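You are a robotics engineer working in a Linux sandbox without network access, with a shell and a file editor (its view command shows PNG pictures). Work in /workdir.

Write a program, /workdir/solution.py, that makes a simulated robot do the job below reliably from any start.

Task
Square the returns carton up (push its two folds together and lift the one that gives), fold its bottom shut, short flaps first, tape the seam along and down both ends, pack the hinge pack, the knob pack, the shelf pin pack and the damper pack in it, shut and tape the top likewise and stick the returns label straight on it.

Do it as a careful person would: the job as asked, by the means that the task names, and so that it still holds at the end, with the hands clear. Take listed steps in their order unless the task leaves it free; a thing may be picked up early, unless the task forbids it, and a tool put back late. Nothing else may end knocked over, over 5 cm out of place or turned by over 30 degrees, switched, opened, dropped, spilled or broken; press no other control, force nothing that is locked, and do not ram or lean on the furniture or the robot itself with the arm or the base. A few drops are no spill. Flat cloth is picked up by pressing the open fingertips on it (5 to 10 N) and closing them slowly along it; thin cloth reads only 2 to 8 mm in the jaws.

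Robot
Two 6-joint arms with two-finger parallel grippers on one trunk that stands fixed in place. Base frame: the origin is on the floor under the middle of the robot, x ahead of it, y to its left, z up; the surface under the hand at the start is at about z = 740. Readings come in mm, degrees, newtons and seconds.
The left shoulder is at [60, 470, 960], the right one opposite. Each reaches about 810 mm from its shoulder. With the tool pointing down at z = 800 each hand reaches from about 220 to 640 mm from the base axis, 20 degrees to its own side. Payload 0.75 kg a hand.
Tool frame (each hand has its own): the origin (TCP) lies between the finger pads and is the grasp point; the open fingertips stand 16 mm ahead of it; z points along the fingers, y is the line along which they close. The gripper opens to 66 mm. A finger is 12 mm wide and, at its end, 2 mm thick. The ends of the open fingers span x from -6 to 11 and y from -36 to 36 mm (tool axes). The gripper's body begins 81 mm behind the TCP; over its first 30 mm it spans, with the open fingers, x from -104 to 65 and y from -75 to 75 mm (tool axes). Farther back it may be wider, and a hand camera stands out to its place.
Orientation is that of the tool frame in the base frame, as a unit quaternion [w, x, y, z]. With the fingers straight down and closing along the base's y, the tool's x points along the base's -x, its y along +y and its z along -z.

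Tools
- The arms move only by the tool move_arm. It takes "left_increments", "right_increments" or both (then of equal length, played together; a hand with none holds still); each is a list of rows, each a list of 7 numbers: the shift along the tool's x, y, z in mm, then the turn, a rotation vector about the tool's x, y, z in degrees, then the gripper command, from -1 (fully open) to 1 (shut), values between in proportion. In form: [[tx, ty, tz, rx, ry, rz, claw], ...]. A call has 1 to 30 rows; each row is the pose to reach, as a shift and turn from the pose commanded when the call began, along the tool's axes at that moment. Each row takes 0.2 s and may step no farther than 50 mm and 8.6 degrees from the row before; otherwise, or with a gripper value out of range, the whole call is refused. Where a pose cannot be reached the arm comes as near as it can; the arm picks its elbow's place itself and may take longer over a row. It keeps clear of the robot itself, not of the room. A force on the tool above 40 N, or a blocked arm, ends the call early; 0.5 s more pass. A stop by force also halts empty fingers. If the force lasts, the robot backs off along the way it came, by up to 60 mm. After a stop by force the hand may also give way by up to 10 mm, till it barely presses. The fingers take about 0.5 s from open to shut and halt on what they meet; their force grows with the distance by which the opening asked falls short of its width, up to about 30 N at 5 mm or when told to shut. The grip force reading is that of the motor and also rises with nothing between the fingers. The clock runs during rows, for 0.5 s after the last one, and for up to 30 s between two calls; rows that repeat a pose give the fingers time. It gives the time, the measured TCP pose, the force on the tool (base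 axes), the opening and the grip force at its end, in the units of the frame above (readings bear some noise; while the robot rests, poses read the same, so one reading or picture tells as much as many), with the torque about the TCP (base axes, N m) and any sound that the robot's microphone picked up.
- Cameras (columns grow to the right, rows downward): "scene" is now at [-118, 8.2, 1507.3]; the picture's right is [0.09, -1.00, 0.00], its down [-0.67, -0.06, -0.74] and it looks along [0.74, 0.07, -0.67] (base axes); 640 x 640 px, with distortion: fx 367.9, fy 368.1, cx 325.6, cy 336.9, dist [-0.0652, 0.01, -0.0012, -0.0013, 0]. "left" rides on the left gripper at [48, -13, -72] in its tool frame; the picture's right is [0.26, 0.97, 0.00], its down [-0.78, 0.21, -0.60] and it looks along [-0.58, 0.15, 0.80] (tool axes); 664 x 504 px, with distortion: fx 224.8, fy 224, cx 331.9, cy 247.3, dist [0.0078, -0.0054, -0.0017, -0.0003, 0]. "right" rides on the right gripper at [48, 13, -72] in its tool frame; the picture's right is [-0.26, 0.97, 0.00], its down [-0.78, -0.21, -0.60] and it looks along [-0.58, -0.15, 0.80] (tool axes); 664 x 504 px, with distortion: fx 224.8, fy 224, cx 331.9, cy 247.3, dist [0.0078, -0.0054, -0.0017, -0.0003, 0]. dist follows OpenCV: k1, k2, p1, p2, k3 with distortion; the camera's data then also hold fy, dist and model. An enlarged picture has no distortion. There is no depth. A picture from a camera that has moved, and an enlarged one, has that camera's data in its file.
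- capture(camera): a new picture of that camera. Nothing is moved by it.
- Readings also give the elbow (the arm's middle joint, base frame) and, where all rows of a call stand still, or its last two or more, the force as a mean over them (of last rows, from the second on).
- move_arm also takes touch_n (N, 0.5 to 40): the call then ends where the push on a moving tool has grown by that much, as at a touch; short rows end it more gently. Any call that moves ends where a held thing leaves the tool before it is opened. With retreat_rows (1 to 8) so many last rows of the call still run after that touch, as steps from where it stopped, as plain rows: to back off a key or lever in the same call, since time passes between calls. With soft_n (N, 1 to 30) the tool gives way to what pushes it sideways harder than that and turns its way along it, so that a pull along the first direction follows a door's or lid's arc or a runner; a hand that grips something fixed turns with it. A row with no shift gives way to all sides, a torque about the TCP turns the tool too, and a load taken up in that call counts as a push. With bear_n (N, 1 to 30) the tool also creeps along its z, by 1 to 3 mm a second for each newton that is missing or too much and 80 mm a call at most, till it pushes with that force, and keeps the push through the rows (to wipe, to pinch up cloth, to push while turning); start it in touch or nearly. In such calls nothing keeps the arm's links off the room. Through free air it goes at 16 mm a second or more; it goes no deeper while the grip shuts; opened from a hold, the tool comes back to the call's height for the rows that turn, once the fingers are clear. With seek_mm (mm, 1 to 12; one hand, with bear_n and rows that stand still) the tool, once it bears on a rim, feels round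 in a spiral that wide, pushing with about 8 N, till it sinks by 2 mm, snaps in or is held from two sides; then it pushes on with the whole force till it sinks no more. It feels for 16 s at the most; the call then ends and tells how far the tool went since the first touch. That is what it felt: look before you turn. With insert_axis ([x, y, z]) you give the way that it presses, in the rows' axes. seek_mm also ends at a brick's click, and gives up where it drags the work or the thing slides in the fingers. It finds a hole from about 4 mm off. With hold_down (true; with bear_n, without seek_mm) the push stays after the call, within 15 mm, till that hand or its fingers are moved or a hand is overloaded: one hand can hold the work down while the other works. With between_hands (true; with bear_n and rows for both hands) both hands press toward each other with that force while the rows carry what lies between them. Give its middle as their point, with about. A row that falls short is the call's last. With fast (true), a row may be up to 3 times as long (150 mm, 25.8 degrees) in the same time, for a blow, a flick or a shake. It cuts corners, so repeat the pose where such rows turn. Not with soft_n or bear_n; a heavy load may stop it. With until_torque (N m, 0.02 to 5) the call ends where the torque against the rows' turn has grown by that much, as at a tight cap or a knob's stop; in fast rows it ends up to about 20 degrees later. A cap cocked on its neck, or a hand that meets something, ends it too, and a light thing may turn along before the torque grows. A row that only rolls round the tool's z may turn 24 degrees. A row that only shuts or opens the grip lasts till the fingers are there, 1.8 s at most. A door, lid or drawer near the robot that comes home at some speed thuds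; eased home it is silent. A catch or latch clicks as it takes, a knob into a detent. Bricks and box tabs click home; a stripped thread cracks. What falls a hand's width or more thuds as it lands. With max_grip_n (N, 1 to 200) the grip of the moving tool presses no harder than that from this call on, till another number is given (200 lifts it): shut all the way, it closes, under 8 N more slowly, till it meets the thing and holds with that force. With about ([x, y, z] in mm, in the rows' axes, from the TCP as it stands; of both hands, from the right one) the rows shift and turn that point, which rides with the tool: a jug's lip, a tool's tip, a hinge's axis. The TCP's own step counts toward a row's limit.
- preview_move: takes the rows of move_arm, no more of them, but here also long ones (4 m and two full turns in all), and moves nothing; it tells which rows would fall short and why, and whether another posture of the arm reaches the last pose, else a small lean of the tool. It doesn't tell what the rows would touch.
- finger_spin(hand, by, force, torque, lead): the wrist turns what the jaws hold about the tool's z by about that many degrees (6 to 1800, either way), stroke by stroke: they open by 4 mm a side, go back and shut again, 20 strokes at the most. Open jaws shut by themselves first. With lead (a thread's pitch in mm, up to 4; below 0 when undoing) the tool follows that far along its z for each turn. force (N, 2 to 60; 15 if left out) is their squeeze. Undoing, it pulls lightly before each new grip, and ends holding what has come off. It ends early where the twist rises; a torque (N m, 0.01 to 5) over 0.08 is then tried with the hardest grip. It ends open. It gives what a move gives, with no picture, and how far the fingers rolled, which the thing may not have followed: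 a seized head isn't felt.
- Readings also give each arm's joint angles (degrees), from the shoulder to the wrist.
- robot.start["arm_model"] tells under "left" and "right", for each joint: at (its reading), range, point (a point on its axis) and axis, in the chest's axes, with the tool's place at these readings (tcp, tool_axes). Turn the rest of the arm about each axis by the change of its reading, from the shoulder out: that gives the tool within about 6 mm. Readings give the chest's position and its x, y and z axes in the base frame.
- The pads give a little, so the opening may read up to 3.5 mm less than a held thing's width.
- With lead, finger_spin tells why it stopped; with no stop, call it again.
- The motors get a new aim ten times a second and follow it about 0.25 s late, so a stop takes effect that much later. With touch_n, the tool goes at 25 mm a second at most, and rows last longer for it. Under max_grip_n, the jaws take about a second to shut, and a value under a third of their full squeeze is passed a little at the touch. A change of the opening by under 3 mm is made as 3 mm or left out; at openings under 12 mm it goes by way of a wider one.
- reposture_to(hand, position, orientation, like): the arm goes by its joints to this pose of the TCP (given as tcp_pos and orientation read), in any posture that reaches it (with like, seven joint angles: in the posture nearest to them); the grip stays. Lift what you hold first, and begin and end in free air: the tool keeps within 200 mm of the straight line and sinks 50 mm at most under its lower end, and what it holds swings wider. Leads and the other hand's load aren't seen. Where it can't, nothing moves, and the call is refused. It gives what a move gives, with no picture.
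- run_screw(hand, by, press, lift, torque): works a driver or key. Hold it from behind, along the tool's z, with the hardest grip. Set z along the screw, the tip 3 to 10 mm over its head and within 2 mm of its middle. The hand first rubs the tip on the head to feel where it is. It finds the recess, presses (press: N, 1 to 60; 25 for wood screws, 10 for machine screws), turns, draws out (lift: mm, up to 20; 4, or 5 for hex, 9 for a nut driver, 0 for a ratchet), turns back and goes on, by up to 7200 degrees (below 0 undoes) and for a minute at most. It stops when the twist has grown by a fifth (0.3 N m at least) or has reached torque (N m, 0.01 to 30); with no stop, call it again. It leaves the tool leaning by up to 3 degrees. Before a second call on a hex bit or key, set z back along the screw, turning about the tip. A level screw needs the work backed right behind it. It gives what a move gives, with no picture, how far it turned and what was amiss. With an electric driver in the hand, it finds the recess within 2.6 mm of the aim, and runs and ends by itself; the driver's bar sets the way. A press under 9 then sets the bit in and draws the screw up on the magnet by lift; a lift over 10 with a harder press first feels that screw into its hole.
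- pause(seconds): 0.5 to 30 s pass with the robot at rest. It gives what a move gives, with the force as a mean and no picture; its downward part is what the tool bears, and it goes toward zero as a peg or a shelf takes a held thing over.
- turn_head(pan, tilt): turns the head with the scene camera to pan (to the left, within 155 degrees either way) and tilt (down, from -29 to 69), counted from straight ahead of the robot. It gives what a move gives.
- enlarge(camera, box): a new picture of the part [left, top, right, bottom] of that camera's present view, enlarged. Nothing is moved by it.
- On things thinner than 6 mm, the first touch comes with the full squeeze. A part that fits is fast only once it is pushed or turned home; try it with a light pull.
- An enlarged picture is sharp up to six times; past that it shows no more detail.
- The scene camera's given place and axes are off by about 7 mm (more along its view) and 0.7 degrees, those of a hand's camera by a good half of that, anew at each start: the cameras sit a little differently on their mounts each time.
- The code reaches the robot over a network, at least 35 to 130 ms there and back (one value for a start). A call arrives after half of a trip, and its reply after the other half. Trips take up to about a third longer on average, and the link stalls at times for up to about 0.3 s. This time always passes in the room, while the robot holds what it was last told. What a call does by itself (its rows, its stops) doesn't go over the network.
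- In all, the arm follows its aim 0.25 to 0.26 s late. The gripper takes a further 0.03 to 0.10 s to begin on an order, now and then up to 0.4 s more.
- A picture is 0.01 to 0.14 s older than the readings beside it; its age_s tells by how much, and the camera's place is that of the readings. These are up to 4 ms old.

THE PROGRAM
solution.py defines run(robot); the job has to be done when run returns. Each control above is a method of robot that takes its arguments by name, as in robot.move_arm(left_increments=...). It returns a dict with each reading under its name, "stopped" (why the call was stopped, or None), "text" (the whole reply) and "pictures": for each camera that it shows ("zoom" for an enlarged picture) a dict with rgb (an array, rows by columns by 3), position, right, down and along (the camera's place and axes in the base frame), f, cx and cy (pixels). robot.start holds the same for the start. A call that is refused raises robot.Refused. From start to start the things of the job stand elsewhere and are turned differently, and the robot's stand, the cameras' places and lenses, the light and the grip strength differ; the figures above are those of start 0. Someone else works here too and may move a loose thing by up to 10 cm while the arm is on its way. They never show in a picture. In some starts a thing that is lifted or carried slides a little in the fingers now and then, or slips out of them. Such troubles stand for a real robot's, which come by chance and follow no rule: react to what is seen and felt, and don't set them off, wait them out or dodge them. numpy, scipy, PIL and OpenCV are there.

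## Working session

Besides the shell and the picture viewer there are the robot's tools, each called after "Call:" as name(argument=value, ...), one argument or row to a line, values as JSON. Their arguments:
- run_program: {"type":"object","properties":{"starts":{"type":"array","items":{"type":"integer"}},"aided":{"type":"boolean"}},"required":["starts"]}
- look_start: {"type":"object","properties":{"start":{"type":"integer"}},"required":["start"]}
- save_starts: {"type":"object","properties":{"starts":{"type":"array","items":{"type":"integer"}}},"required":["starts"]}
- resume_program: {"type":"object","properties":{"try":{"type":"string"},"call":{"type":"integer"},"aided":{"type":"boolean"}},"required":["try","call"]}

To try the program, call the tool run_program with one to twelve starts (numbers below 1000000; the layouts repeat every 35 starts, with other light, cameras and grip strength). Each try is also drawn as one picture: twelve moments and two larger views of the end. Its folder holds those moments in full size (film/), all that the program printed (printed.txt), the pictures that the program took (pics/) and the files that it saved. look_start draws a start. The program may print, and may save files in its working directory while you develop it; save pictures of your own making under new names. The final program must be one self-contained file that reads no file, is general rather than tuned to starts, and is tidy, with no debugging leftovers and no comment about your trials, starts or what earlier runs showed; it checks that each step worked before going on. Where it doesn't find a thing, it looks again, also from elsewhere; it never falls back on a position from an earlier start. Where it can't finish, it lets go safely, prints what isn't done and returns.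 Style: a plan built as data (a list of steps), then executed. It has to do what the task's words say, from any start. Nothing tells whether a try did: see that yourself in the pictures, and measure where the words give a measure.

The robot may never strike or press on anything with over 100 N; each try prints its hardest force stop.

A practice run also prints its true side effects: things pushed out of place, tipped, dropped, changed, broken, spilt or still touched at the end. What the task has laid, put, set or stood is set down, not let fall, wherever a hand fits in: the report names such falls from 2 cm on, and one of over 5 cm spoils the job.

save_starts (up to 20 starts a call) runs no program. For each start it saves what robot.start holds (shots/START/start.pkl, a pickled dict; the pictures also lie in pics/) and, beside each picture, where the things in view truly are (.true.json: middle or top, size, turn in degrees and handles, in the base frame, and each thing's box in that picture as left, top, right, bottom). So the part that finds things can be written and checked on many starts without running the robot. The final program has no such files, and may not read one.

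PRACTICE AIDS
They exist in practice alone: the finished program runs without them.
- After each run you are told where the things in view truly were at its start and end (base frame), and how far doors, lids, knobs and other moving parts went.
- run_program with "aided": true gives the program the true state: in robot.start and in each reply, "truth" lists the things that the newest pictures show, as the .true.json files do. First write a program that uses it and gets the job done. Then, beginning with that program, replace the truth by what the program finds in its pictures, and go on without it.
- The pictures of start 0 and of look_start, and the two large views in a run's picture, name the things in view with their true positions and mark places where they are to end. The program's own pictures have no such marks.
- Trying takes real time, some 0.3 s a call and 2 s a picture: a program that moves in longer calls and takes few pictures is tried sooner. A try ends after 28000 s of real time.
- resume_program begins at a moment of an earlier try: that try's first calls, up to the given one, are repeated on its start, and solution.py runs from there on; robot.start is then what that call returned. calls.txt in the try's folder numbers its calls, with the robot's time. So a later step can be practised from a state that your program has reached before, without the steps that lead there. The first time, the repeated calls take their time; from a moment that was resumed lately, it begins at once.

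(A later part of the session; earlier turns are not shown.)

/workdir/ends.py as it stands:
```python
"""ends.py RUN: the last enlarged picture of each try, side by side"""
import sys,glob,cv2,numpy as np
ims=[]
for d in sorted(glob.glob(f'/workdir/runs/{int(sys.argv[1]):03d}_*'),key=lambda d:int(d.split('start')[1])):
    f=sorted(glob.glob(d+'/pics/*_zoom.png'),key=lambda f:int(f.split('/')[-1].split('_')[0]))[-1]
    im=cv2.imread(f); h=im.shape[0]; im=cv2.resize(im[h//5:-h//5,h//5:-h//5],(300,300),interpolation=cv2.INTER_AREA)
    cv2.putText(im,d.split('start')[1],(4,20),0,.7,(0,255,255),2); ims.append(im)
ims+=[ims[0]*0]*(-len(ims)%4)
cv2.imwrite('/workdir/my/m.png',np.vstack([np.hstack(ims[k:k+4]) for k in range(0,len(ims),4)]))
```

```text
truly, at the start (base frame, mm): returns carton middle [450.0, -65.0, 742.0], turned -90.0 degrees; hinge pack middle [348.0, 120.0, 759.0], turned -171.0 degrees; returns carton inside top [405.0, -65.0, 828.0], turned -90.0 degrees; knob pack middle [331.0, 227.0, 758.0], turned 142.0 degrees; shelf pin pack middle [495.0, 147.0, 755.0], turned -100.0 degrees; damper pack middle [528.0, 309.0, 756.0], turned 36.0 degrees; returns label middle [595.0, 180.0, 815.0], turned -90.0 degrees; returns carton left bottom flap middle [360.0, -30.0, 749.0], turned to 0.0 degrees (shut 90.0, open 0.0); returns carton front bottom flap middle [356.0, -65.0, 742.0], turned to 0.0 degrees (shut 90.0, open 0.0); returns carton left wall middle [450.0, -30.0, 749.0], turned to 2.0 degrees (shut 90.0, open 0.0); returns carton back bottom flap middle [356.0, -235.0, 752.0], turned to 0.0 degrees (shut 90.0, open 0.0); returns carton back wall middle [450.0, -235.0, 752.0], turned to 178.0 degrees (shut 90.0, open 0.0); returns carton left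 top flap middle [540.0, -30.0, 749.0], turned to 0.0 degrees (shut 90.0, open 0.0); returns carton front top flap middle [544.0, -65.0, 742.0], turned to 0.0 degrees (shut 90.0, open 0.0); returns carton back top flap middle [544.0, -235.0, 752.0], turned to 0.0 degrees (shut 90.0, open 0.0); label feeder middle [621.0, 180.0, 777.0], turned -90.0 degrees
truly, at the end (base frame, mm): returns carton middle [449.0, -68.0, 792.0], turned -34.0 degrees; returns label middle [425.0, -105.0, 845.0], turned -123.0 degrees; red tape gun middle [470.0, -524.0, 769.0], turned 10.0 degrees; returns carton back top flap middle [381.0, -180.0, 843.0], turned to 90.2 degrees (shut 90.0, open 0.0); returns carton right top flap middle [467.0, -187.0, 839.0], turned to 90.0 degrees (shut 90.0, open 0.0); returns carton back wall middle [357.0, -215.0, 792.0], turned to 92.3 degrees (shut 90.0, open 0.0); returns carton right wall middle [504.0, -210.0, 792.0], turned to 87.7 degrees (shut 90.0, open 0.0)
truly, parts that move: returns carton left bottom flap turns from 90 (shut) to 0 (open) degrees: 0 at the start, 0 to 104.7 on the way, 89.7 at the end; returns carton front bottom flap turns from 90 (shut) to 0 (open) degrees: 0 at the start, -1.2 to 90.3 on the way, 90 at the end; returns carton left wall turns from 90 (shut) to 0 (open) degrees: 2 at the start, 2 to 118 on the way, 87.7 at the end; returns carton back bottom flap turns from 90 (shut) to 0 (open) degrees: 0 at the start, -1.1 to 90.3 on the way, 90 at the end; returns carton back wall turns from 90 (shut) to 0 (open) degrees: 178 at the start, 62 to 178 on the way, 92.3 at the end; returns carton left top flap turns from 90 (shut) to 0 (open) degrees: 0 at the start, 0 to 104.5 on the way, 90 at the end; returns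 carton front top flap turns from 90 (shut) to 0 (open) degrees: 0 at the start, 0 to 90.3 on the way, 90.3 at the end; returns carton back top flap turns from 90 (shut) to 0 (open) degrees: 0 at the start, -1.9 to 90.3 on the way, 90.2 at the end
make room for the carton: the shelf pin pack has been moved
Done.

start 316: the program ran to its end; ended at 1119 s after 498 calls; force stops 0; side effects: none; picture: runs/100_start316/film.png
truly, at the start (base frame, mm): hinge pack middle [349.0, 91.0, 759.0], turned -108.0 degrees; returns carton inside top [390.0, -152.0, 828.0], turned -85.0 degrees; knob pack middle [336.0, 215.0, 758.0], turned 22.0 degrees; shelf pin pack middle [470.0, 79.0, 755.0], turned 24.0 degrees; damper pack middle [534.0, 251.0, 756.0], turned 80.0 degrees; returns label middle [619.0, 118.0, 815.0], turned -98.0 degrees; returns carton left bottom flap middle [342.0, -121.0, 749.0], turned to 0.0 degrees (shut 90.0, open 0.0); returns carton front bottom flap middle [341.0, -156.0, 742.0], turned to 0.0 degrees (shut 90.0, open 0.0); returns carton left wall middle [432.0, -114.0, 749.0], turned to 2.0 degrees (shut 90.0, open 0.0); returns carton left top flap middle [521.0, -106.0, 749.0], turned to 0.0 degrees (shut 90.0, open 0.0); returns carton back bottom flap middle [355.0, -326.0, 752.0], turned to 0.0 degrees (shut 90.0, open 0.0); returns carton front top flap middle [528.0, -141.0, 742.0], turned to 0.0 degrees (shut 90.0, open 0.0); returns carton back wall middle [448.0, -318.0, 752.0], turned to 178.0 degrees (shut 90.0, open 0.0); returns carton back top flap middle [542.0, -310.0, 752.0], turned to 0.0 degrees (shut 90.0, open 0.0)
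truly, at the end (base frame, mm): returns carton middle [445.0, -64.0, 792.0], turned -35.0 degrees; returns label middle [421.0, -102.0, 845.0], turned -124.0 degrees; red tape gun middle [471.0, -577.0, 769.0], turned 10.0 degrees; returns carton back top flap middle [375.0, -174.0, 843.0], turned to 90.2 degrees (shut 90.0, open 0.0); returns carton right top flap middle [461.0, -183.0, 839.0], turned to 90.0 degrees (shut 90.0, open 0.0); returns carton back wall middle [351.0, -209.0, 792.0], turned to 92.2 degrees (shut 90.0, open 0.0); returns carton right wall middle [497.0, -206.0, 792.0], turned to 87.8 degrees (shut 90.0, open 0.0)
truly, parts that move: returns carton left bottom flap turns from 90 (shut) to 0 (open) degrees: 0 at the start, 0 to 104.3 on the way, 89.7 at the end; returns carton front bottom flap turns from 90 (shut) to 0 (open) degrees: 0 at the start, -0.5 to 90.3 on the way, 90 at the end; returns carton left wall turns from 90 (shut) to 0 (open) degrees: 2 at the start, 2 to 117.8 on the way, 87.8 at the end; returns carton left top flap turns from 90 (shut) to 0 (open) degrees: 0 at the start, 0 to 104.5 on the way, 90 at the end; returns carton back bottom flap turns from 90 (shut) to 0 (open) degrees: 0 at the start, -0.4 to 90.3 on the way, 90 at the end; returns carton front top flap turns from 90 (shut) to 0 (open) degrees: 0 at the start, 0 to 90.3 on the way, 90.3 at the end; returns carton back wall turns from 90 (shut) to 0 (open) degrees: 178 at the start, 62.2 to 178 on the way, 92.2 at the end; returns carton back top flap turns from 90 (shut) to 0 (open) degrees: 0 at the start, -2.1 to 90.3 on the way, 90.2 at the end
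Done.

start 317: the program ran to its end; ended at 1226 s after 535 calls; force stops 0; side effects: none; picture: runs/100_start317/film.png
truly, at the start (base frame, mm): returns carton middle [300.0, -183.0, 742.0], turned -96.0 degrees; hinge pack middle [283.0, 33.0, 759.0], turned -32.0 degrees; returns carton inside top [256.0, -178.0, 828.0], turned -96.0 degrees; knob pack middle [225.0, 182.0, 758.0], turned -178.0 degrees; shelf pin pack middle [531.0, -153.0, 755.0], turned 126.0 degrees; damper pack middle [367.0, 186.0, 756.0], turned 93.0 degrees; returns label middle [530.0, 114.0, 815.0], turned -72.0 degrees; label feeder middle [555.0, 122.0, 777.0], turned -72.0 degrees; returns carton back top flap middle [376.0, -362.0, 752.0], turned to 0.0 degrees (shut 90.0, open 0.0); returns carton front top flap middle [393.0, -193.0, 742.0], turned to 0.0 degrees (shut 90.0, open 0.0); returns carton left top flap middle [393.0, -157.0, 749.0], turned to 0.0 degrees (shut 90.0, open 0.0); returns carton back wall middle [283.0, -352.0, 752.0], turned to 178.0 degrees (shut 90.0, open 0.0); returns carton left wall middle [303.0, -148.0, 749.0], turned to 2.0 degrees (shut 90.0, open 0.0); returns carton left bottom flap middle [214.0, -139.0, 749.0], turned to 0.0 degrees (shut 90.0, open 0.0); returns carton back bottom flap middle [189.0, -342.0, 752.0], turned to 0.0 degrees (shut 90.0, open 0.0); returns carton front bottom flap middle [207.0, -173.0, 742.0], turned to 0.0 degrees (shut 90.0, open 0.0)
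truly, at the end (base frame, mm): returns carton middle [418.0, -67.0, 792.0], turned -34.0 degrees; returns label middle [397.0, -106.0, 845.0], turned -124.0 degrees; red tape gun middle [378.0, -624.0, 769.0], turned 10.0 degrees; returns carton back top flap middle [352.0, -179.0, 843.0], turned to 90.2 degrees (shut 90.0, open 0.0); returns carton right top flap middle [438.0, -186.0, 839.0], turned to 90.0 degrees (shut 90.0, open 0.0); returns carton back wall middle [328.0, -215.0, 792.0], turned to 92.3 degrees (shut 90.0, open 0.0); returns carton right wall middle [475.0, -208.0, 792.0], turned to 87.7 degrees (shut 90.0, open 0.0)
truly, parts that move: returns carton back top flap turns from 90 (shut) to 0 (open) degrees: 0 at the start, -1.9 to 90.3 on the way, 90.2 at the end; returns carton front top flap turns from 90 (shut) to 0 (open) degrees: 0 at the start, 0 to 90.3 on the way, 90.3 at the end; returns carton left top flap turns from 90 (shut) to 0 (open) degrees: 0 at the start, 0 to 104 on the way, 90 at the end; returns carton back wall turns from 90 (shut) to 0 (open) degrees: 178 at the start, 63.1 to 178 on the way, 92.3 at the end; returns carton left wall turns from 90 (shut) to 0 (open) degrees: 2 at the start, 2 to 116.9 on the way, 87.7 at the end; returns carton left bottom flap turns from 90 (shut) to 0 (open) degrees: 0 at the start, 0 to 103.4 on the way, 89.7 at the end; returns carton back bottom flap turns from 90 (shut) to 0 (open) degrees: 0 at the start, -1.5 to 90.3 on the way, 90 at the end; returns carton front bottom flap turns from 90 (shut) to 0 (open) degrees: 0 at the start, -1.5 to 90.3 on the way, 90 at the end
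turn the bottom's seam toward the tape gun: a move ended early (right hand out of reach, approached as far as the arm can)
Done.

start 334: the program ran to its end; ended at 1227 s after 537 calls; force stops 2, the hardest at 40 N; side effects: none; picture: runs/100_start334/film.png
truly, at the start (base frame, mm): returns carton middle [382.0, -173.0, 742.0], turned -90.0 degrees; hinge pack middle [307.0, 34.0, 759.0], turned -55.0 degrees; returns carton inside top [337.0, -173.0, 828.0], turned -90.0 degrees; knob pack middle [241.0, 256.0, 758.0], turned 154.0 degrees; shelf pin pack middle [231.0, 162.0, 755.0], turned 65.0 degrees; damper pack middle [399.0, 33.0, 756.0], turned -100.0 degrees; returns label middle [495.0, 80.0, 815.0], turned -90.0 degrees; returns carton left wall middle [382.0, -138.0, 749.0], turned to 2.0 degrees (shut 90.0, open 0.0); returns carton left bottom flap middle [292.0, -138.0, 749.0], turned to 0.0 degrees (shut 90.0, open 0.0); returns carton front bottom flap middle [288.0, -173.0, 742.0], turned to 0.0 degrees (shut 90.0, open 0.0); returns carton back wall middle [383.0, -343.0, 752.0], turned to 178.0 degrees (shut 90.0, open 0.0); returns carton left top flap middle [471.0, -137.0, 749.0], turned to 0.0 degrees (shut 90.0, open 0.0); returns carton front top flap middle [476.0, -172.0, 742.0], turned to 0.0 degrees (shut 90.0, open 0.0); returns carton back bottom flap middle [289.0, -343.0, 752.0], turned to 0.0 degrees (shut 90.0, open 0.0); returns carton back top flap middle [477.0, -342.0, 752.0], turned to 0.0 degrees (shut 90.0, open 0.0); label feeder middle [521.0, 80.0, 777.0], turned -90.0 degrees
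truly, at the end (base frame, mm): returns carton middle [418.0, -69.0, 792.0], turned -35.0 degrees; returns label middle [396.0, -108.0, 845.0], turned -124.0 degrees; red tape gun middle [365.0, -627.0, 769.0], turned 10.0 degrees; returns carton back top flap middle [348.0, -180.0, 843.0], turned to 90.2 degrees (shut 90.0, open 0.0); returns carton right top flap middle [434.0, -189.0, 839.0], turned to 90.0 degrees (shut 90.0, open 0.0); returns carton back wall middle [323.0, -215.0, 792.0], turned to 92.3 degrees (shut 90.0, open 0.0); returns carton right wall middle [470.0, -212.0, 792.0], turned to 87.7 degrees (shut 90.0, open 0.0)
truly, parts that move: returns carton left wall turns from 90 (shut) to 0 (open) degrees: 2 at the start, 2 to 118 on the way, 87.7 at the end; returns carton left bottom flap turns from 90 (shut) to 0 (open) degrees: 0 at the start, 0 to 103.6 on the way, 89.7 at the end; returns carton front bottom flap turns from 90 (shut) to 0 (open) degrees: 0 at the start, -1.5 to 90.3 on the way, 90 at the end; returns carton back wall turns from 90 (shut) to 0 (open) degrees: 178 at the start, 62 to 178 on the way, 92.3 at the end; returns carton left top flap turns from 90 (shut) to 0 (open) degrees: 0 at the start, 0 to 104.6 on the way, 90 at the end; returns carton front top flap turns from 90 (shut) to 0 (open) degrees: 0 at the start, -0.2 to 90.3 on the way, 90.3 at the end; returns carton back bottom flap turns from 90 (shut) to 0 (open) degrees: 0 at the start, -1.5 to 90.3 on the way, 90 at the end; returns carton back top flap turns from 90 (shut) to 0 (open) degrees: 0 at the start, -2.4 to 90.3 on the way, 90.2 at the end
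tape the top: a move ended early (stopped in row 11 (right hand): the force on the tool passed its limit at 40 N (the readings are from after the stop); the commanded pose is now the measured one)
letting go: a move ended early (stopped in row 11 (right hand): the force on the tool passed its limit at 40 N (the readings are from after the stop); the commanded pose is now the measured one)
Done.

start 338: the program ran to its end; ended at 1182 s after 511 calls; force stops 0; side effects: none; picture: runs/100_start338/film.png
truly, at the start (base frame, mm): returns carton middle [443.0, -195.0, 742.0], turned -105.0 degrees; hinge pack middle [326.0, 31.0, 759.0], turned -101.0 degrees; returns carton inside top [400.0, -183.0, 828.0], turned -105.0 degrees; knob pack middle [254.0, 218.0, 758.0], turned 4.0 degrees; shelf pin pack middle [414.0, 26.0, 755.0], turned 99.0 degrees; damper pack middle [342.0, 176.0, 756.0], turned -94.0 degrees; returns label middle [495.0, 80.0, 815.0], turned -90.0 degrees; label feeder middle [521.0, 80.0, 777.0], turned -90.0 degrees; returns carton front bottom flap middle [352.0, -170.0, 742.0], turned to 0.0 degrees (shut 90.0, open 0.0); returns carton left bottom flap middle [365.0, -137.0, 749.0], turned to 0.0 degrees (shut 90.0, open 0.0); returns carton back bottom flap middle [307.0, -334.0, 752.0], turned to 0.0 degrees (shut 90.0, open 0.0); returns carton left wall middle [452.0, -161.0, 749.0], turned to 2.0 degrees (shut 90.0, open 0.0); returns carton back wall middle [398.0, -359.0, 752.0], turned to 178.0 degrees (shut 90.0, open 0.0); returns carton left top flap middle [539.0, -185.0, 749.0], turned to 0.0 degrees (shut 90.0, open 0.0); returns carton front top flap middle [533.0, -219.0, 742.0], turned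 to 0.0 degrees (shut 90.0, open 0.0); returns carton back top flap middle [488.0, -383.0, 752.0], turned to 0.0 degrees (shut 90.0, open 0.0)
truly, at the end (base frame, mm): returns carton middle [418.0, -72.0, 792.0], turned -35.0 degrees; returns label middle [397.0, -109.0, 845.0], turned -124.0 degrees; red tape gun middle [374.0, -627.0, 769.0], turned 10.0 degrees; returns carton back top flap middle [348.0, -182.0, 843.0], turned to 90.2 degrees (shut 90.0, open 0.0); returns carton right top flap middle [434.0, -191.0, 839.0], turned to 90.0 degrees (shut 90.0, open 0.0); returns carton back wall middle [323.0, -217.0, 792.0], turned to 92.3 degrees (shut 90.0, open 0.0); returns carton right wall middle [470.0, -215.0, 792.0], turned to 87.7 degrees (shut 90.0, open 0.0)
truly, parts that move: returns carton front bottom flap turns from 90 (shut) to 0 (open) degrees: 0 at the start, -1.5 to 90.3 on the way, 90 at the end; returns carton left bottom flap turns from 90 (shut) to 0 (open) degrees: 0 at the start, 0 to 103.8 on the way, 89.7 at the end; returns carton back bottom flap turns from 90 (shut) to 0 (open) degrees: 0 at the start, -1.5 to 90.3 on the way, 90 at the end; returns carton left wall turns from 90 (shut) to 0 (open) degrees: 2 at the start, 2 to 117.5 on the way, 87.7 at the end; returns carton back wall turns from 90 (shut) to 0 (open) degrees: 178 at the start, 62.5 to 178 on the way, 92.3 at the end; returns carton left top flap turns from 90 (shut) to 0 (open) degrees: 0 at the start, 0 to 104.5 on the way, 90 at the end; returns carton front top flap turns from 90 (shut) to 0 (open) degrees: 0 at the start, 0 to 90.3 on the way, 90.3 at the end; returns carton back top flap turns from 90 (shut) to 0 (open) degrees: 0 at the start, -1.7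 to 90.3 on the way, 90.2 at the end
Done.
```

```bash
cd /workdir && cmp solution.py old/solution_100.py && echo same && python3 ends.py 100 && grep reposture runs/100_start334/calls.txt | tail -20; cat runs/100_start334/printed.txt | tail -30
```

```text
same
1 0.8 s reposture_to
2 1.5 s reposture_to
470 1067.7 s reposture_to
471 1068.4 s reposture_to
474 1074.0 s reposture_to
475 1074.8 s reposture_to
536 1226.2 s reposture_to
537 1227.0 s reposture_to
tape the top: a move ended early (stopped in row 11 (right hand): the force on the tool passed its limit at 40 N (the readings are from after the stop); the commanded pose is now the measured one)
letting go: a move ended early (stopped in row 11 (right hand): the force on the tool passed its limit at 40 N (the readings are from after the stop); the commanded pose is now the measured one)
Done.
```

View /workdir/my/m.png

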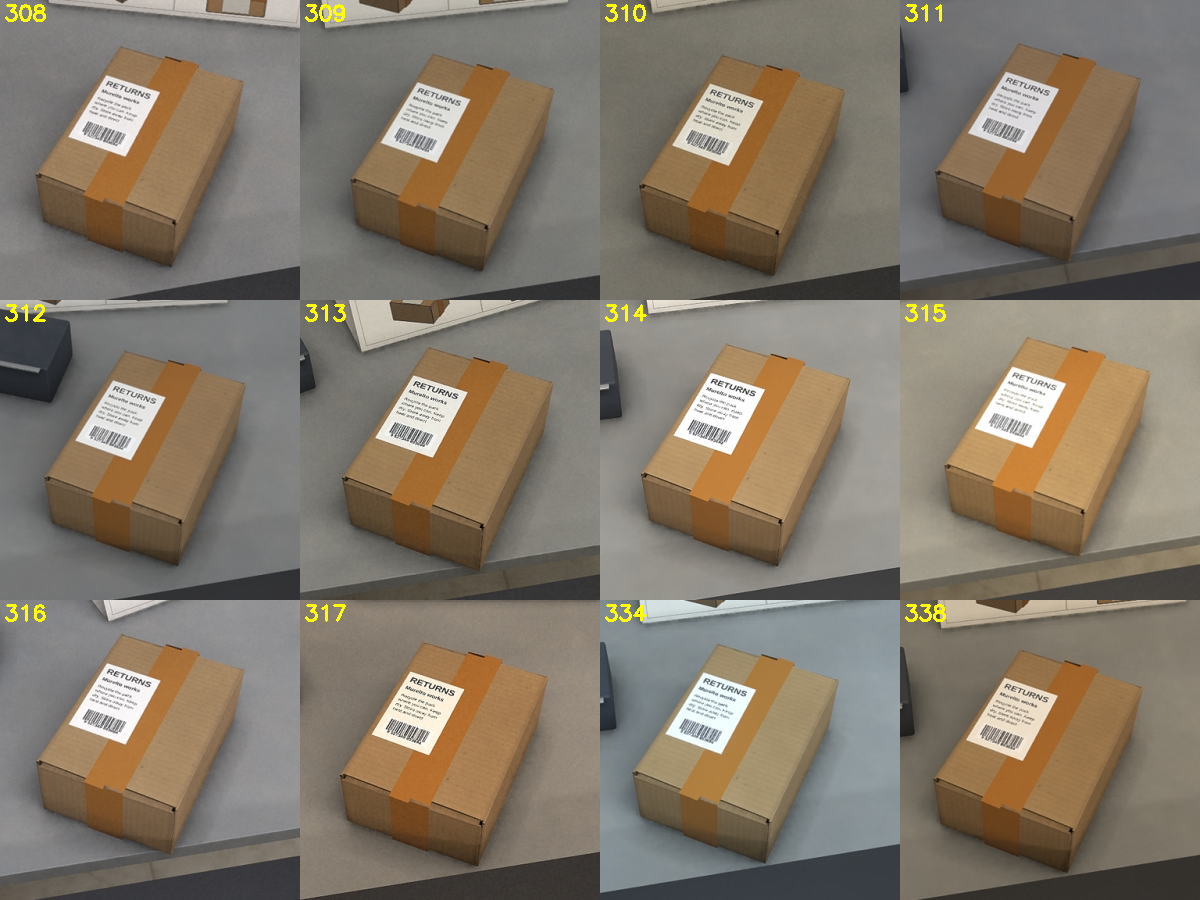

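```bash
cd /workdir && python3 hidden.py 100; cat hidden.py | head -40
```

```text
"""hidden.py RUN: per try: bottom taped, its far end, packs inside, top's far end -> my/m.png"""
import sys,glob,cv2,json,numpy as np
rows=[]
for d in sorted(glob.glob(f'/workdir/runs/{int(sys.argv[1]):03d}_*'),key=lambda d:int(d.split('start')[1])):
    fs=sorted(glob.glob(d+'/pics/*.png'),key=lambda f:int(f.split('/')[-1].split('_')[0])); J=[json.load(open(f[:-4]+'.json')) for f in fs]
    inside=[k for k,(f,j) in enumerate(zip(fs,J)) if 'left' in f and abs(j['position'][0]-380)<70 and 0<j['position'][1]<130 and 985<j['position'][2]<1050 and j['along'][1]<-.5 or 'left' in f and abs(j['position'][0]-380)<70 and -90<j['position'][1]<40 and 1050<j['position'][2]<1100 and j['along'][2]<-.93]
    far=[k for k,(f,j) in enumerate(zip(fs,J)) if 'right' in f and 'zoom' in fs[k-1] and j['position'][0]>520 and -400<j['position'][1]<-270 and j['along'][0]<-.2]
    a=[k for k in far if k<inside[-1]][-1]; ims=[]
    for k in (a-1,a,inside[-1],far[-1]):
        im=cv2.imread(fs[k]); h,w=im.shape[:2]
        im=im[h//6:-h//6,h//6:-h//6] if 'zoom' in fs[k] else im[:400,w//2-200:w//2+200]
        ims.append(cv2.resize(im,(190,190),interpolation=cv2.INTER_AREA))
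    cv2.putText(ims[0],d.split('start')[1],(4,20),0,.7,(0,255,255),2); rows.append(np.hstack(ims))
rows+=[rows[0]*0]*(len(rows)%2)
cv2.imwrite('/workdir/my/m.png',np.vstack([np.hstack(rows[k:k+2]) for k in range(0,len(rows),2)]))
```

View /workdir/my/m.png

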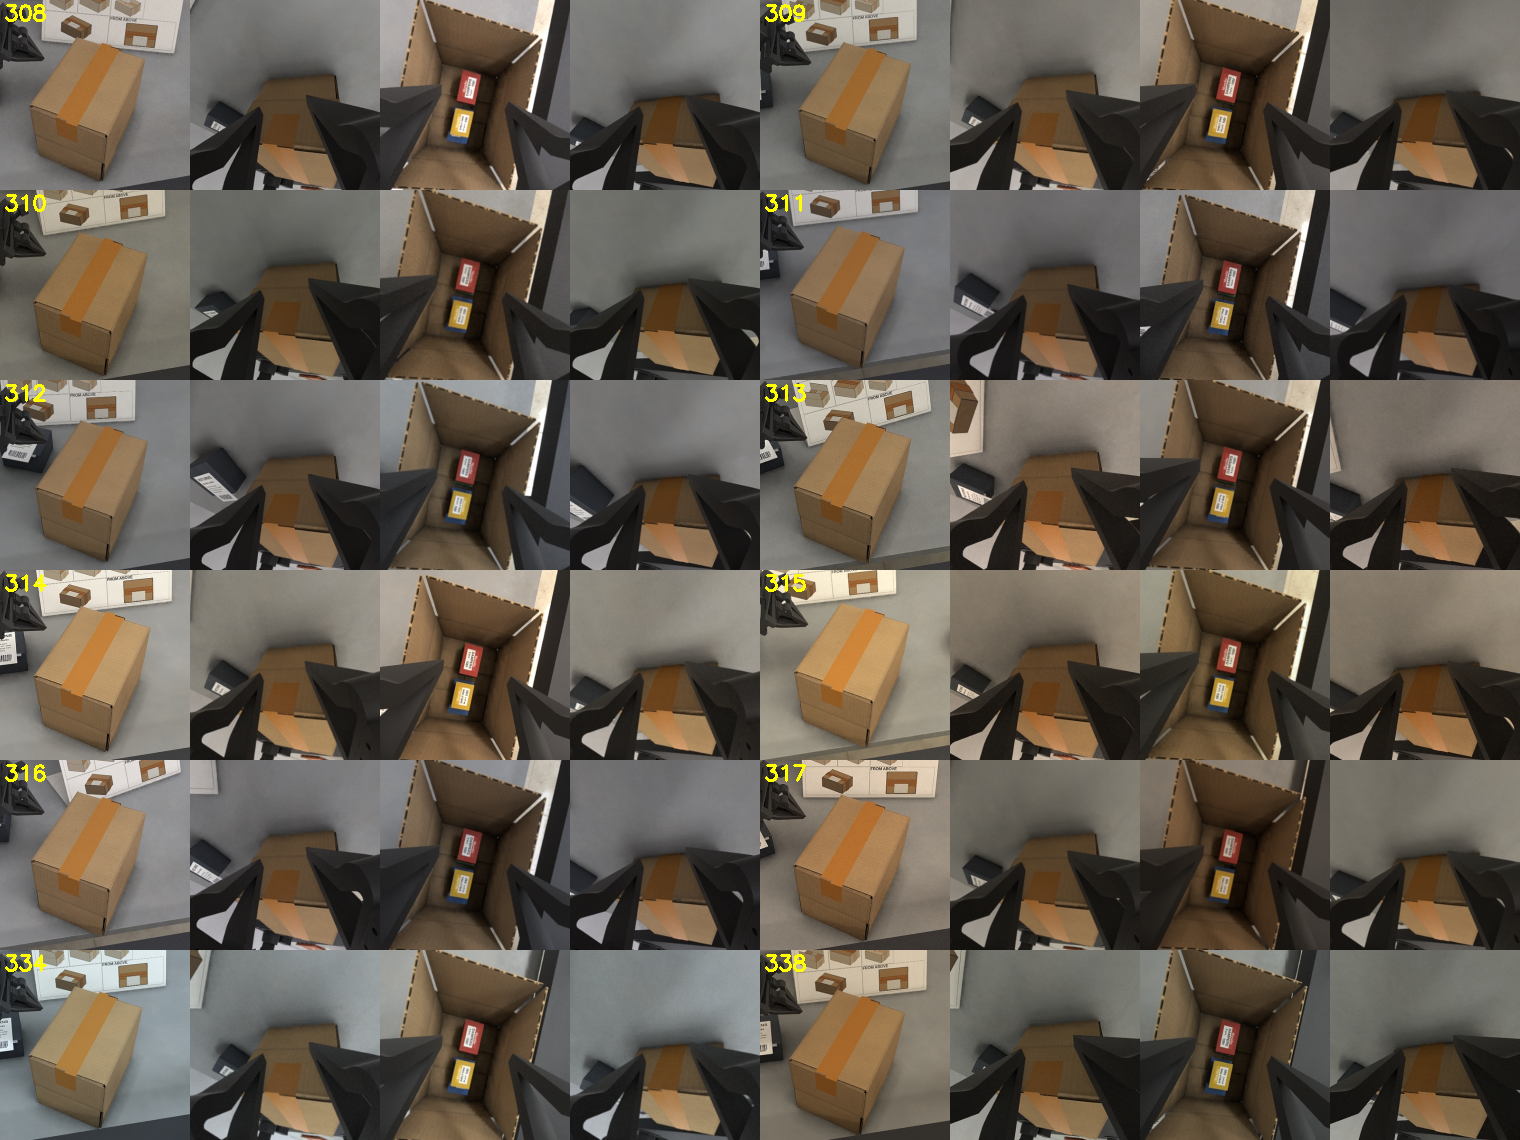

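```bash
cd /workdir && ls runs/100_start334; sed -n 462,482p runs/100_start334/calls.txt; echo ...; sed -n 528,560p runs/100_start334/calls.txt; ls runs/100_start334/pics | grep png | tail -30; grep -n "def put_gun_back" -A45 solution.py
```

```text
calls.txt
film
film.png
pics
printed.txt
solution.py
462 1043.8 s move_arm
463 1045.2 s move_arm
464 1046.9 s move_arm
465 1050.5 s move_arm
466 1052.3 s move_arm
467 1058.2 s move_arm
468 1063.9 s move_arm
469 1066.9 s move_arm
470 1067.7 s reposture_to
471 1068.4 s reposture_to
472 1070.2 s move_arm
473 1073.2 s move_arm
474 1074.0 s reposture_to
475 1074.8 s reposture_to
476 1074.8 s enlarge
477 1080.1 s move_arm
478 1084.7 s move_arm
479 1089.3 s move_arm
480 1089.3 s capture
481 1095.3 s move_arm
482 1095.4 s enlarge
...
528 1203.1 s move_arm
529 1205.7 s move_arm
530 1207.8 s move_arm
531 1213.6 s move_arm
532 1219.4 s move_arm
533 1225.2 s move_arm
534 1225.2 s enlarge
535 1225.3 s enlarge
536 1226.2 s reposture_to
537 1227.0 s reposture_to
461_left.png
462_right.png
466_zoom.png
469_right.png
476_zoom.png
477_right.png
478_zoom.png
480_zoom.png
486_zoom.png
487_right.png
493_zoom.png
494_right.png
508_zoom.png
509_right.png
529_zoom.png
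533_right.png
535_zoom.png
537_right.png
539_zoom.png
541_right.png
549_zoom.png
550_right.png
558_zoom.png
561_right.png
565_zoom.png
566_zoom.png
569_zoom.png
576_zoom.png
589_zoom.png
590_zoom.png
1779:def put_gun_back(job):
1780-    """Lays the gun down where it was taken from."""
1781-    rig, home = job.rig, job.gun_home
1782-    pose = home @ (gun_hold(35) - 8 * X)  # the gun slides forward as it lies down
1783-    rig.travel("right", pose + 110 * Z, [pose])
1784-    rig.move(speed=60, right=[pose + 45 * Z, pose])
1785-    job.note_empty("right")
1786-    rig.move(right=pose)
1787-    rig.grip(right=44)
1788-    job.note("tape gun", home)
1789-    rig.move(right=pose + 90 * Z)
1790-
1791-
1792-def roller(job, x, z, tilt, force=0 * X, y=0, pry=0):
1793-    """The right hand with the gun's roller at a place on the carton.
1794-
1795-    The long handle pries the jaws open and so turns in them; the hand makes up for it by the angle `pry`.
1796-    """
1797-    pose, hold = job.carton.pose, job.held["right"][1]
1798-    tool = pose @ Pose((x, y, z), axes(-Y, x=cos(tilt) * X - sin(tilt) * Z)) @ hold
1799-    way = np.sign(np.cross(hold.inverse.p, force @ pose.R.T @ tool.R)[2])
1800-    return Press(tool @ Pose(R=turn(way * pry * Z)), pose.R @ force, hold.inverse.p)
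1801-
1802-
1803-def stroke(job, places, force, y=0, pressing=False):
1804-    """Rolls tape on through places (x, z, tilt), and once more if it is not heard to come off the roll.
1805-
1806-    Gives the angle by which the gun has pried.
1807-    """
1808-    rig, clear, pry = job.rig, np.r_[-12 * unit(force)[::2], 0], 0
1809-    silent = set(range(1, len(places)))
1810-    for again in range(3):
1811-        if again:
1812-            rig.move(speed=70, right=[roller(job, *places[-1]), roller(job, *places[-1] + clear)])
1813-        if again or not pressing:
1814-            rig.move(speed=70, right=roller(job, *places[0] + clear))
1815-            see_gun_in_hand(job)
1816-            width = rig.width("right")
1817-            rig.move(speed=40, right=[roller(job, *places[0] + clear, y=y), roller(job, *places[0], y=y)])
1818-            rig.move(speed=40, right=roller(job, *places[0], force, y))
1819-            pry = 9.5 * np.sqrt(np.clip(rig.width("right") - width - .25, 0, 2)) + 2 * again * bool(force[0])
1820-        for k in range(1, len(places)):
1821-            if force[2]:
1822-                nose = job.held["right"][1].inverse.p
1823-                places[:, 1] += .6 * np.clip((rig.right.pose @ nose - rig.right.target @ nose)[2], -8, 8)
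1824-            rig.heard = ""
```

```bash
cd /workdir && wc -l solution.py && grep -n "reposture_to" -B28 -A25 solution.py | sed -n 1,170p; grep -n "letting go" -B30 -A25 solution.py
```

```text
2112 solution.py
685-        reply = getattr(self.robot, control)(**arguments)
686-        self.read(reply)
687-        self.heard += str(reply.get("heard", ""))
688-        return reply
689-
690-    def read(self, reply):
691-        if "left_tcp_pos" not in reply:
692-            return
693-        self.readings = {key: value for key, value in reply.items() if key != "pictures"}
694-        for hand, arm in self.arms.items():
695-            rough = np.delete(reply[hand + "_joint angles"], 2)
696-            rotation = Rotation.from_quat(np.roll(reply[hand + "_orientation"], -1))
697-            told = Pose(reply[hand + "_tcp_pos"], rotation.as_matrix())
698-            finer = [q for q in arm.nominal_postures(told) if np.abs(q - rough).max() < .5]
699-            arm.joints = (finer[0] + rough) / 2 if finer else rough
700-
701-    def width(self, hand):
702-        return self.readings[hand + "_gripper_width"]
703-
704-    # Moving
705-
706-    def relax(self, hand):
707-        """Aims an arm at where it is, so that it presses on nothing and its aim is known exactly."""
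708-        arm = self.arms[hand]
709-        arm.goal, arm.effort, arm.drift = arm.joints, np.zeros(6), np.zeros(6)
710-        arm.aim = arm.joints - arm.lag(arm.joints, arm.drift)
711-        pose = arm.nominal(arm.aim)
712-        try:
713:            self.call("reposture_to", hand=hand, position=pose.p.tolist(), like=np.insert(arm.aim, 2, 0).tolist(),
714-                      orientation=np.roll(Rotation.from_matrix(pose.R).as_quat(), 1).tolist())
715-        except self.robot.Refused:
716-            arm.aim = arm.joints
717-
718-    def play(self, rows, opening=None, **options):
719-        """Sends rows of motor aims to the arms, whose fingers go evenly to `opening` meanwhile.
720-
721-        Raises Trouble if the robot stops short.
722-        """
723-        arguments = {}
724-        for hand, aims in rows.items():
725-            arm = self.arms[hand]
726-            steps = [arm.nominal(arm.aim).inverse @ arm.nominal(aim) for aim in aims]
727-            widths = np.linspace(arm.opening, arm.opening if opening is None else opening, len(aims) + 1)[1:]
728-            arm.opening = widths[-1]
729-            arguments[hand + "_increments"] = [np.r_[step.p, turn_of(step.R), 1 - 2 * width / OPEN].tolist()
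730-                                               for step, width in zip(steps, widths)]
731-        reply = self.call("move_arm", **arguments, **options)
732-        reason = reply["stopped"] or next((key for key in reply if "out of reach" in key), None)
733-        for hand, aims in rows.items():
734-            self.arms[hand].aim = aims[-1]
735-        if reason:
736-            for hand in HANDS:
737-                self.relax(hand)
738-            raise Trouble(f"a move ended early ({reason})")
2072-    ("look the table over", survey),
2073-    ("make room for the carton", make_room),
2074-    ("draw the flat carton within reach", draw_near),
2075-    ("square the carton up", square_up),
2076-    ("stand it bottom up", stand_up),
2077-    *closing("bottom"),
2078-    ("see that there is still room", make_room),
2079-    ("slide the carton to where it can be turned over", shove, "turning"),
2080-    ("turn it upright", turn_over),
2081-    *[(f"pack the {name}", pack, name) for name in PACKS],
2082-    *closing("top"),
2083-    ("stick the label on", stick_label),
2084-    ("take the hands away", clear_hands),
2085-]
2086-ATTEMPTS = 8
2087-
2088-
2089-def carry_out(job, title, action, *arguments):
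2090-    """Does one step; after trouble of any kind it lets go, looks and does it anew.  Tells whether it worked."""
2091-    for attempt in range(ATTEMPTS):
2092-        job.again, job.rig.reserve = attempt > 0, max(10 - 2 * attempt, 4)
2093-        try:
2094-            action(job, *arguments)
2095-            return True
2096-        except Exception as trouble:
2097-            print(f"{title}: {trouble}")
2098-        try:
2099-            clear_hands(job)
2100-            look_again(job)
2101-        except Exception as trouble:
2102:            print(f"letting go: {trouble}")
2103-    return False
2104-
2105-
2106-def run(robot):
2107-    job = Job(robot)
2108-    for number, step in enumerate(PLAN):
2109-        if not carry_out(job, *step):
2110-            print("Not done:", "; ".join(title for title, *_ in PLAN[number:]))
2111-            return
2112-    print("Done.")
```

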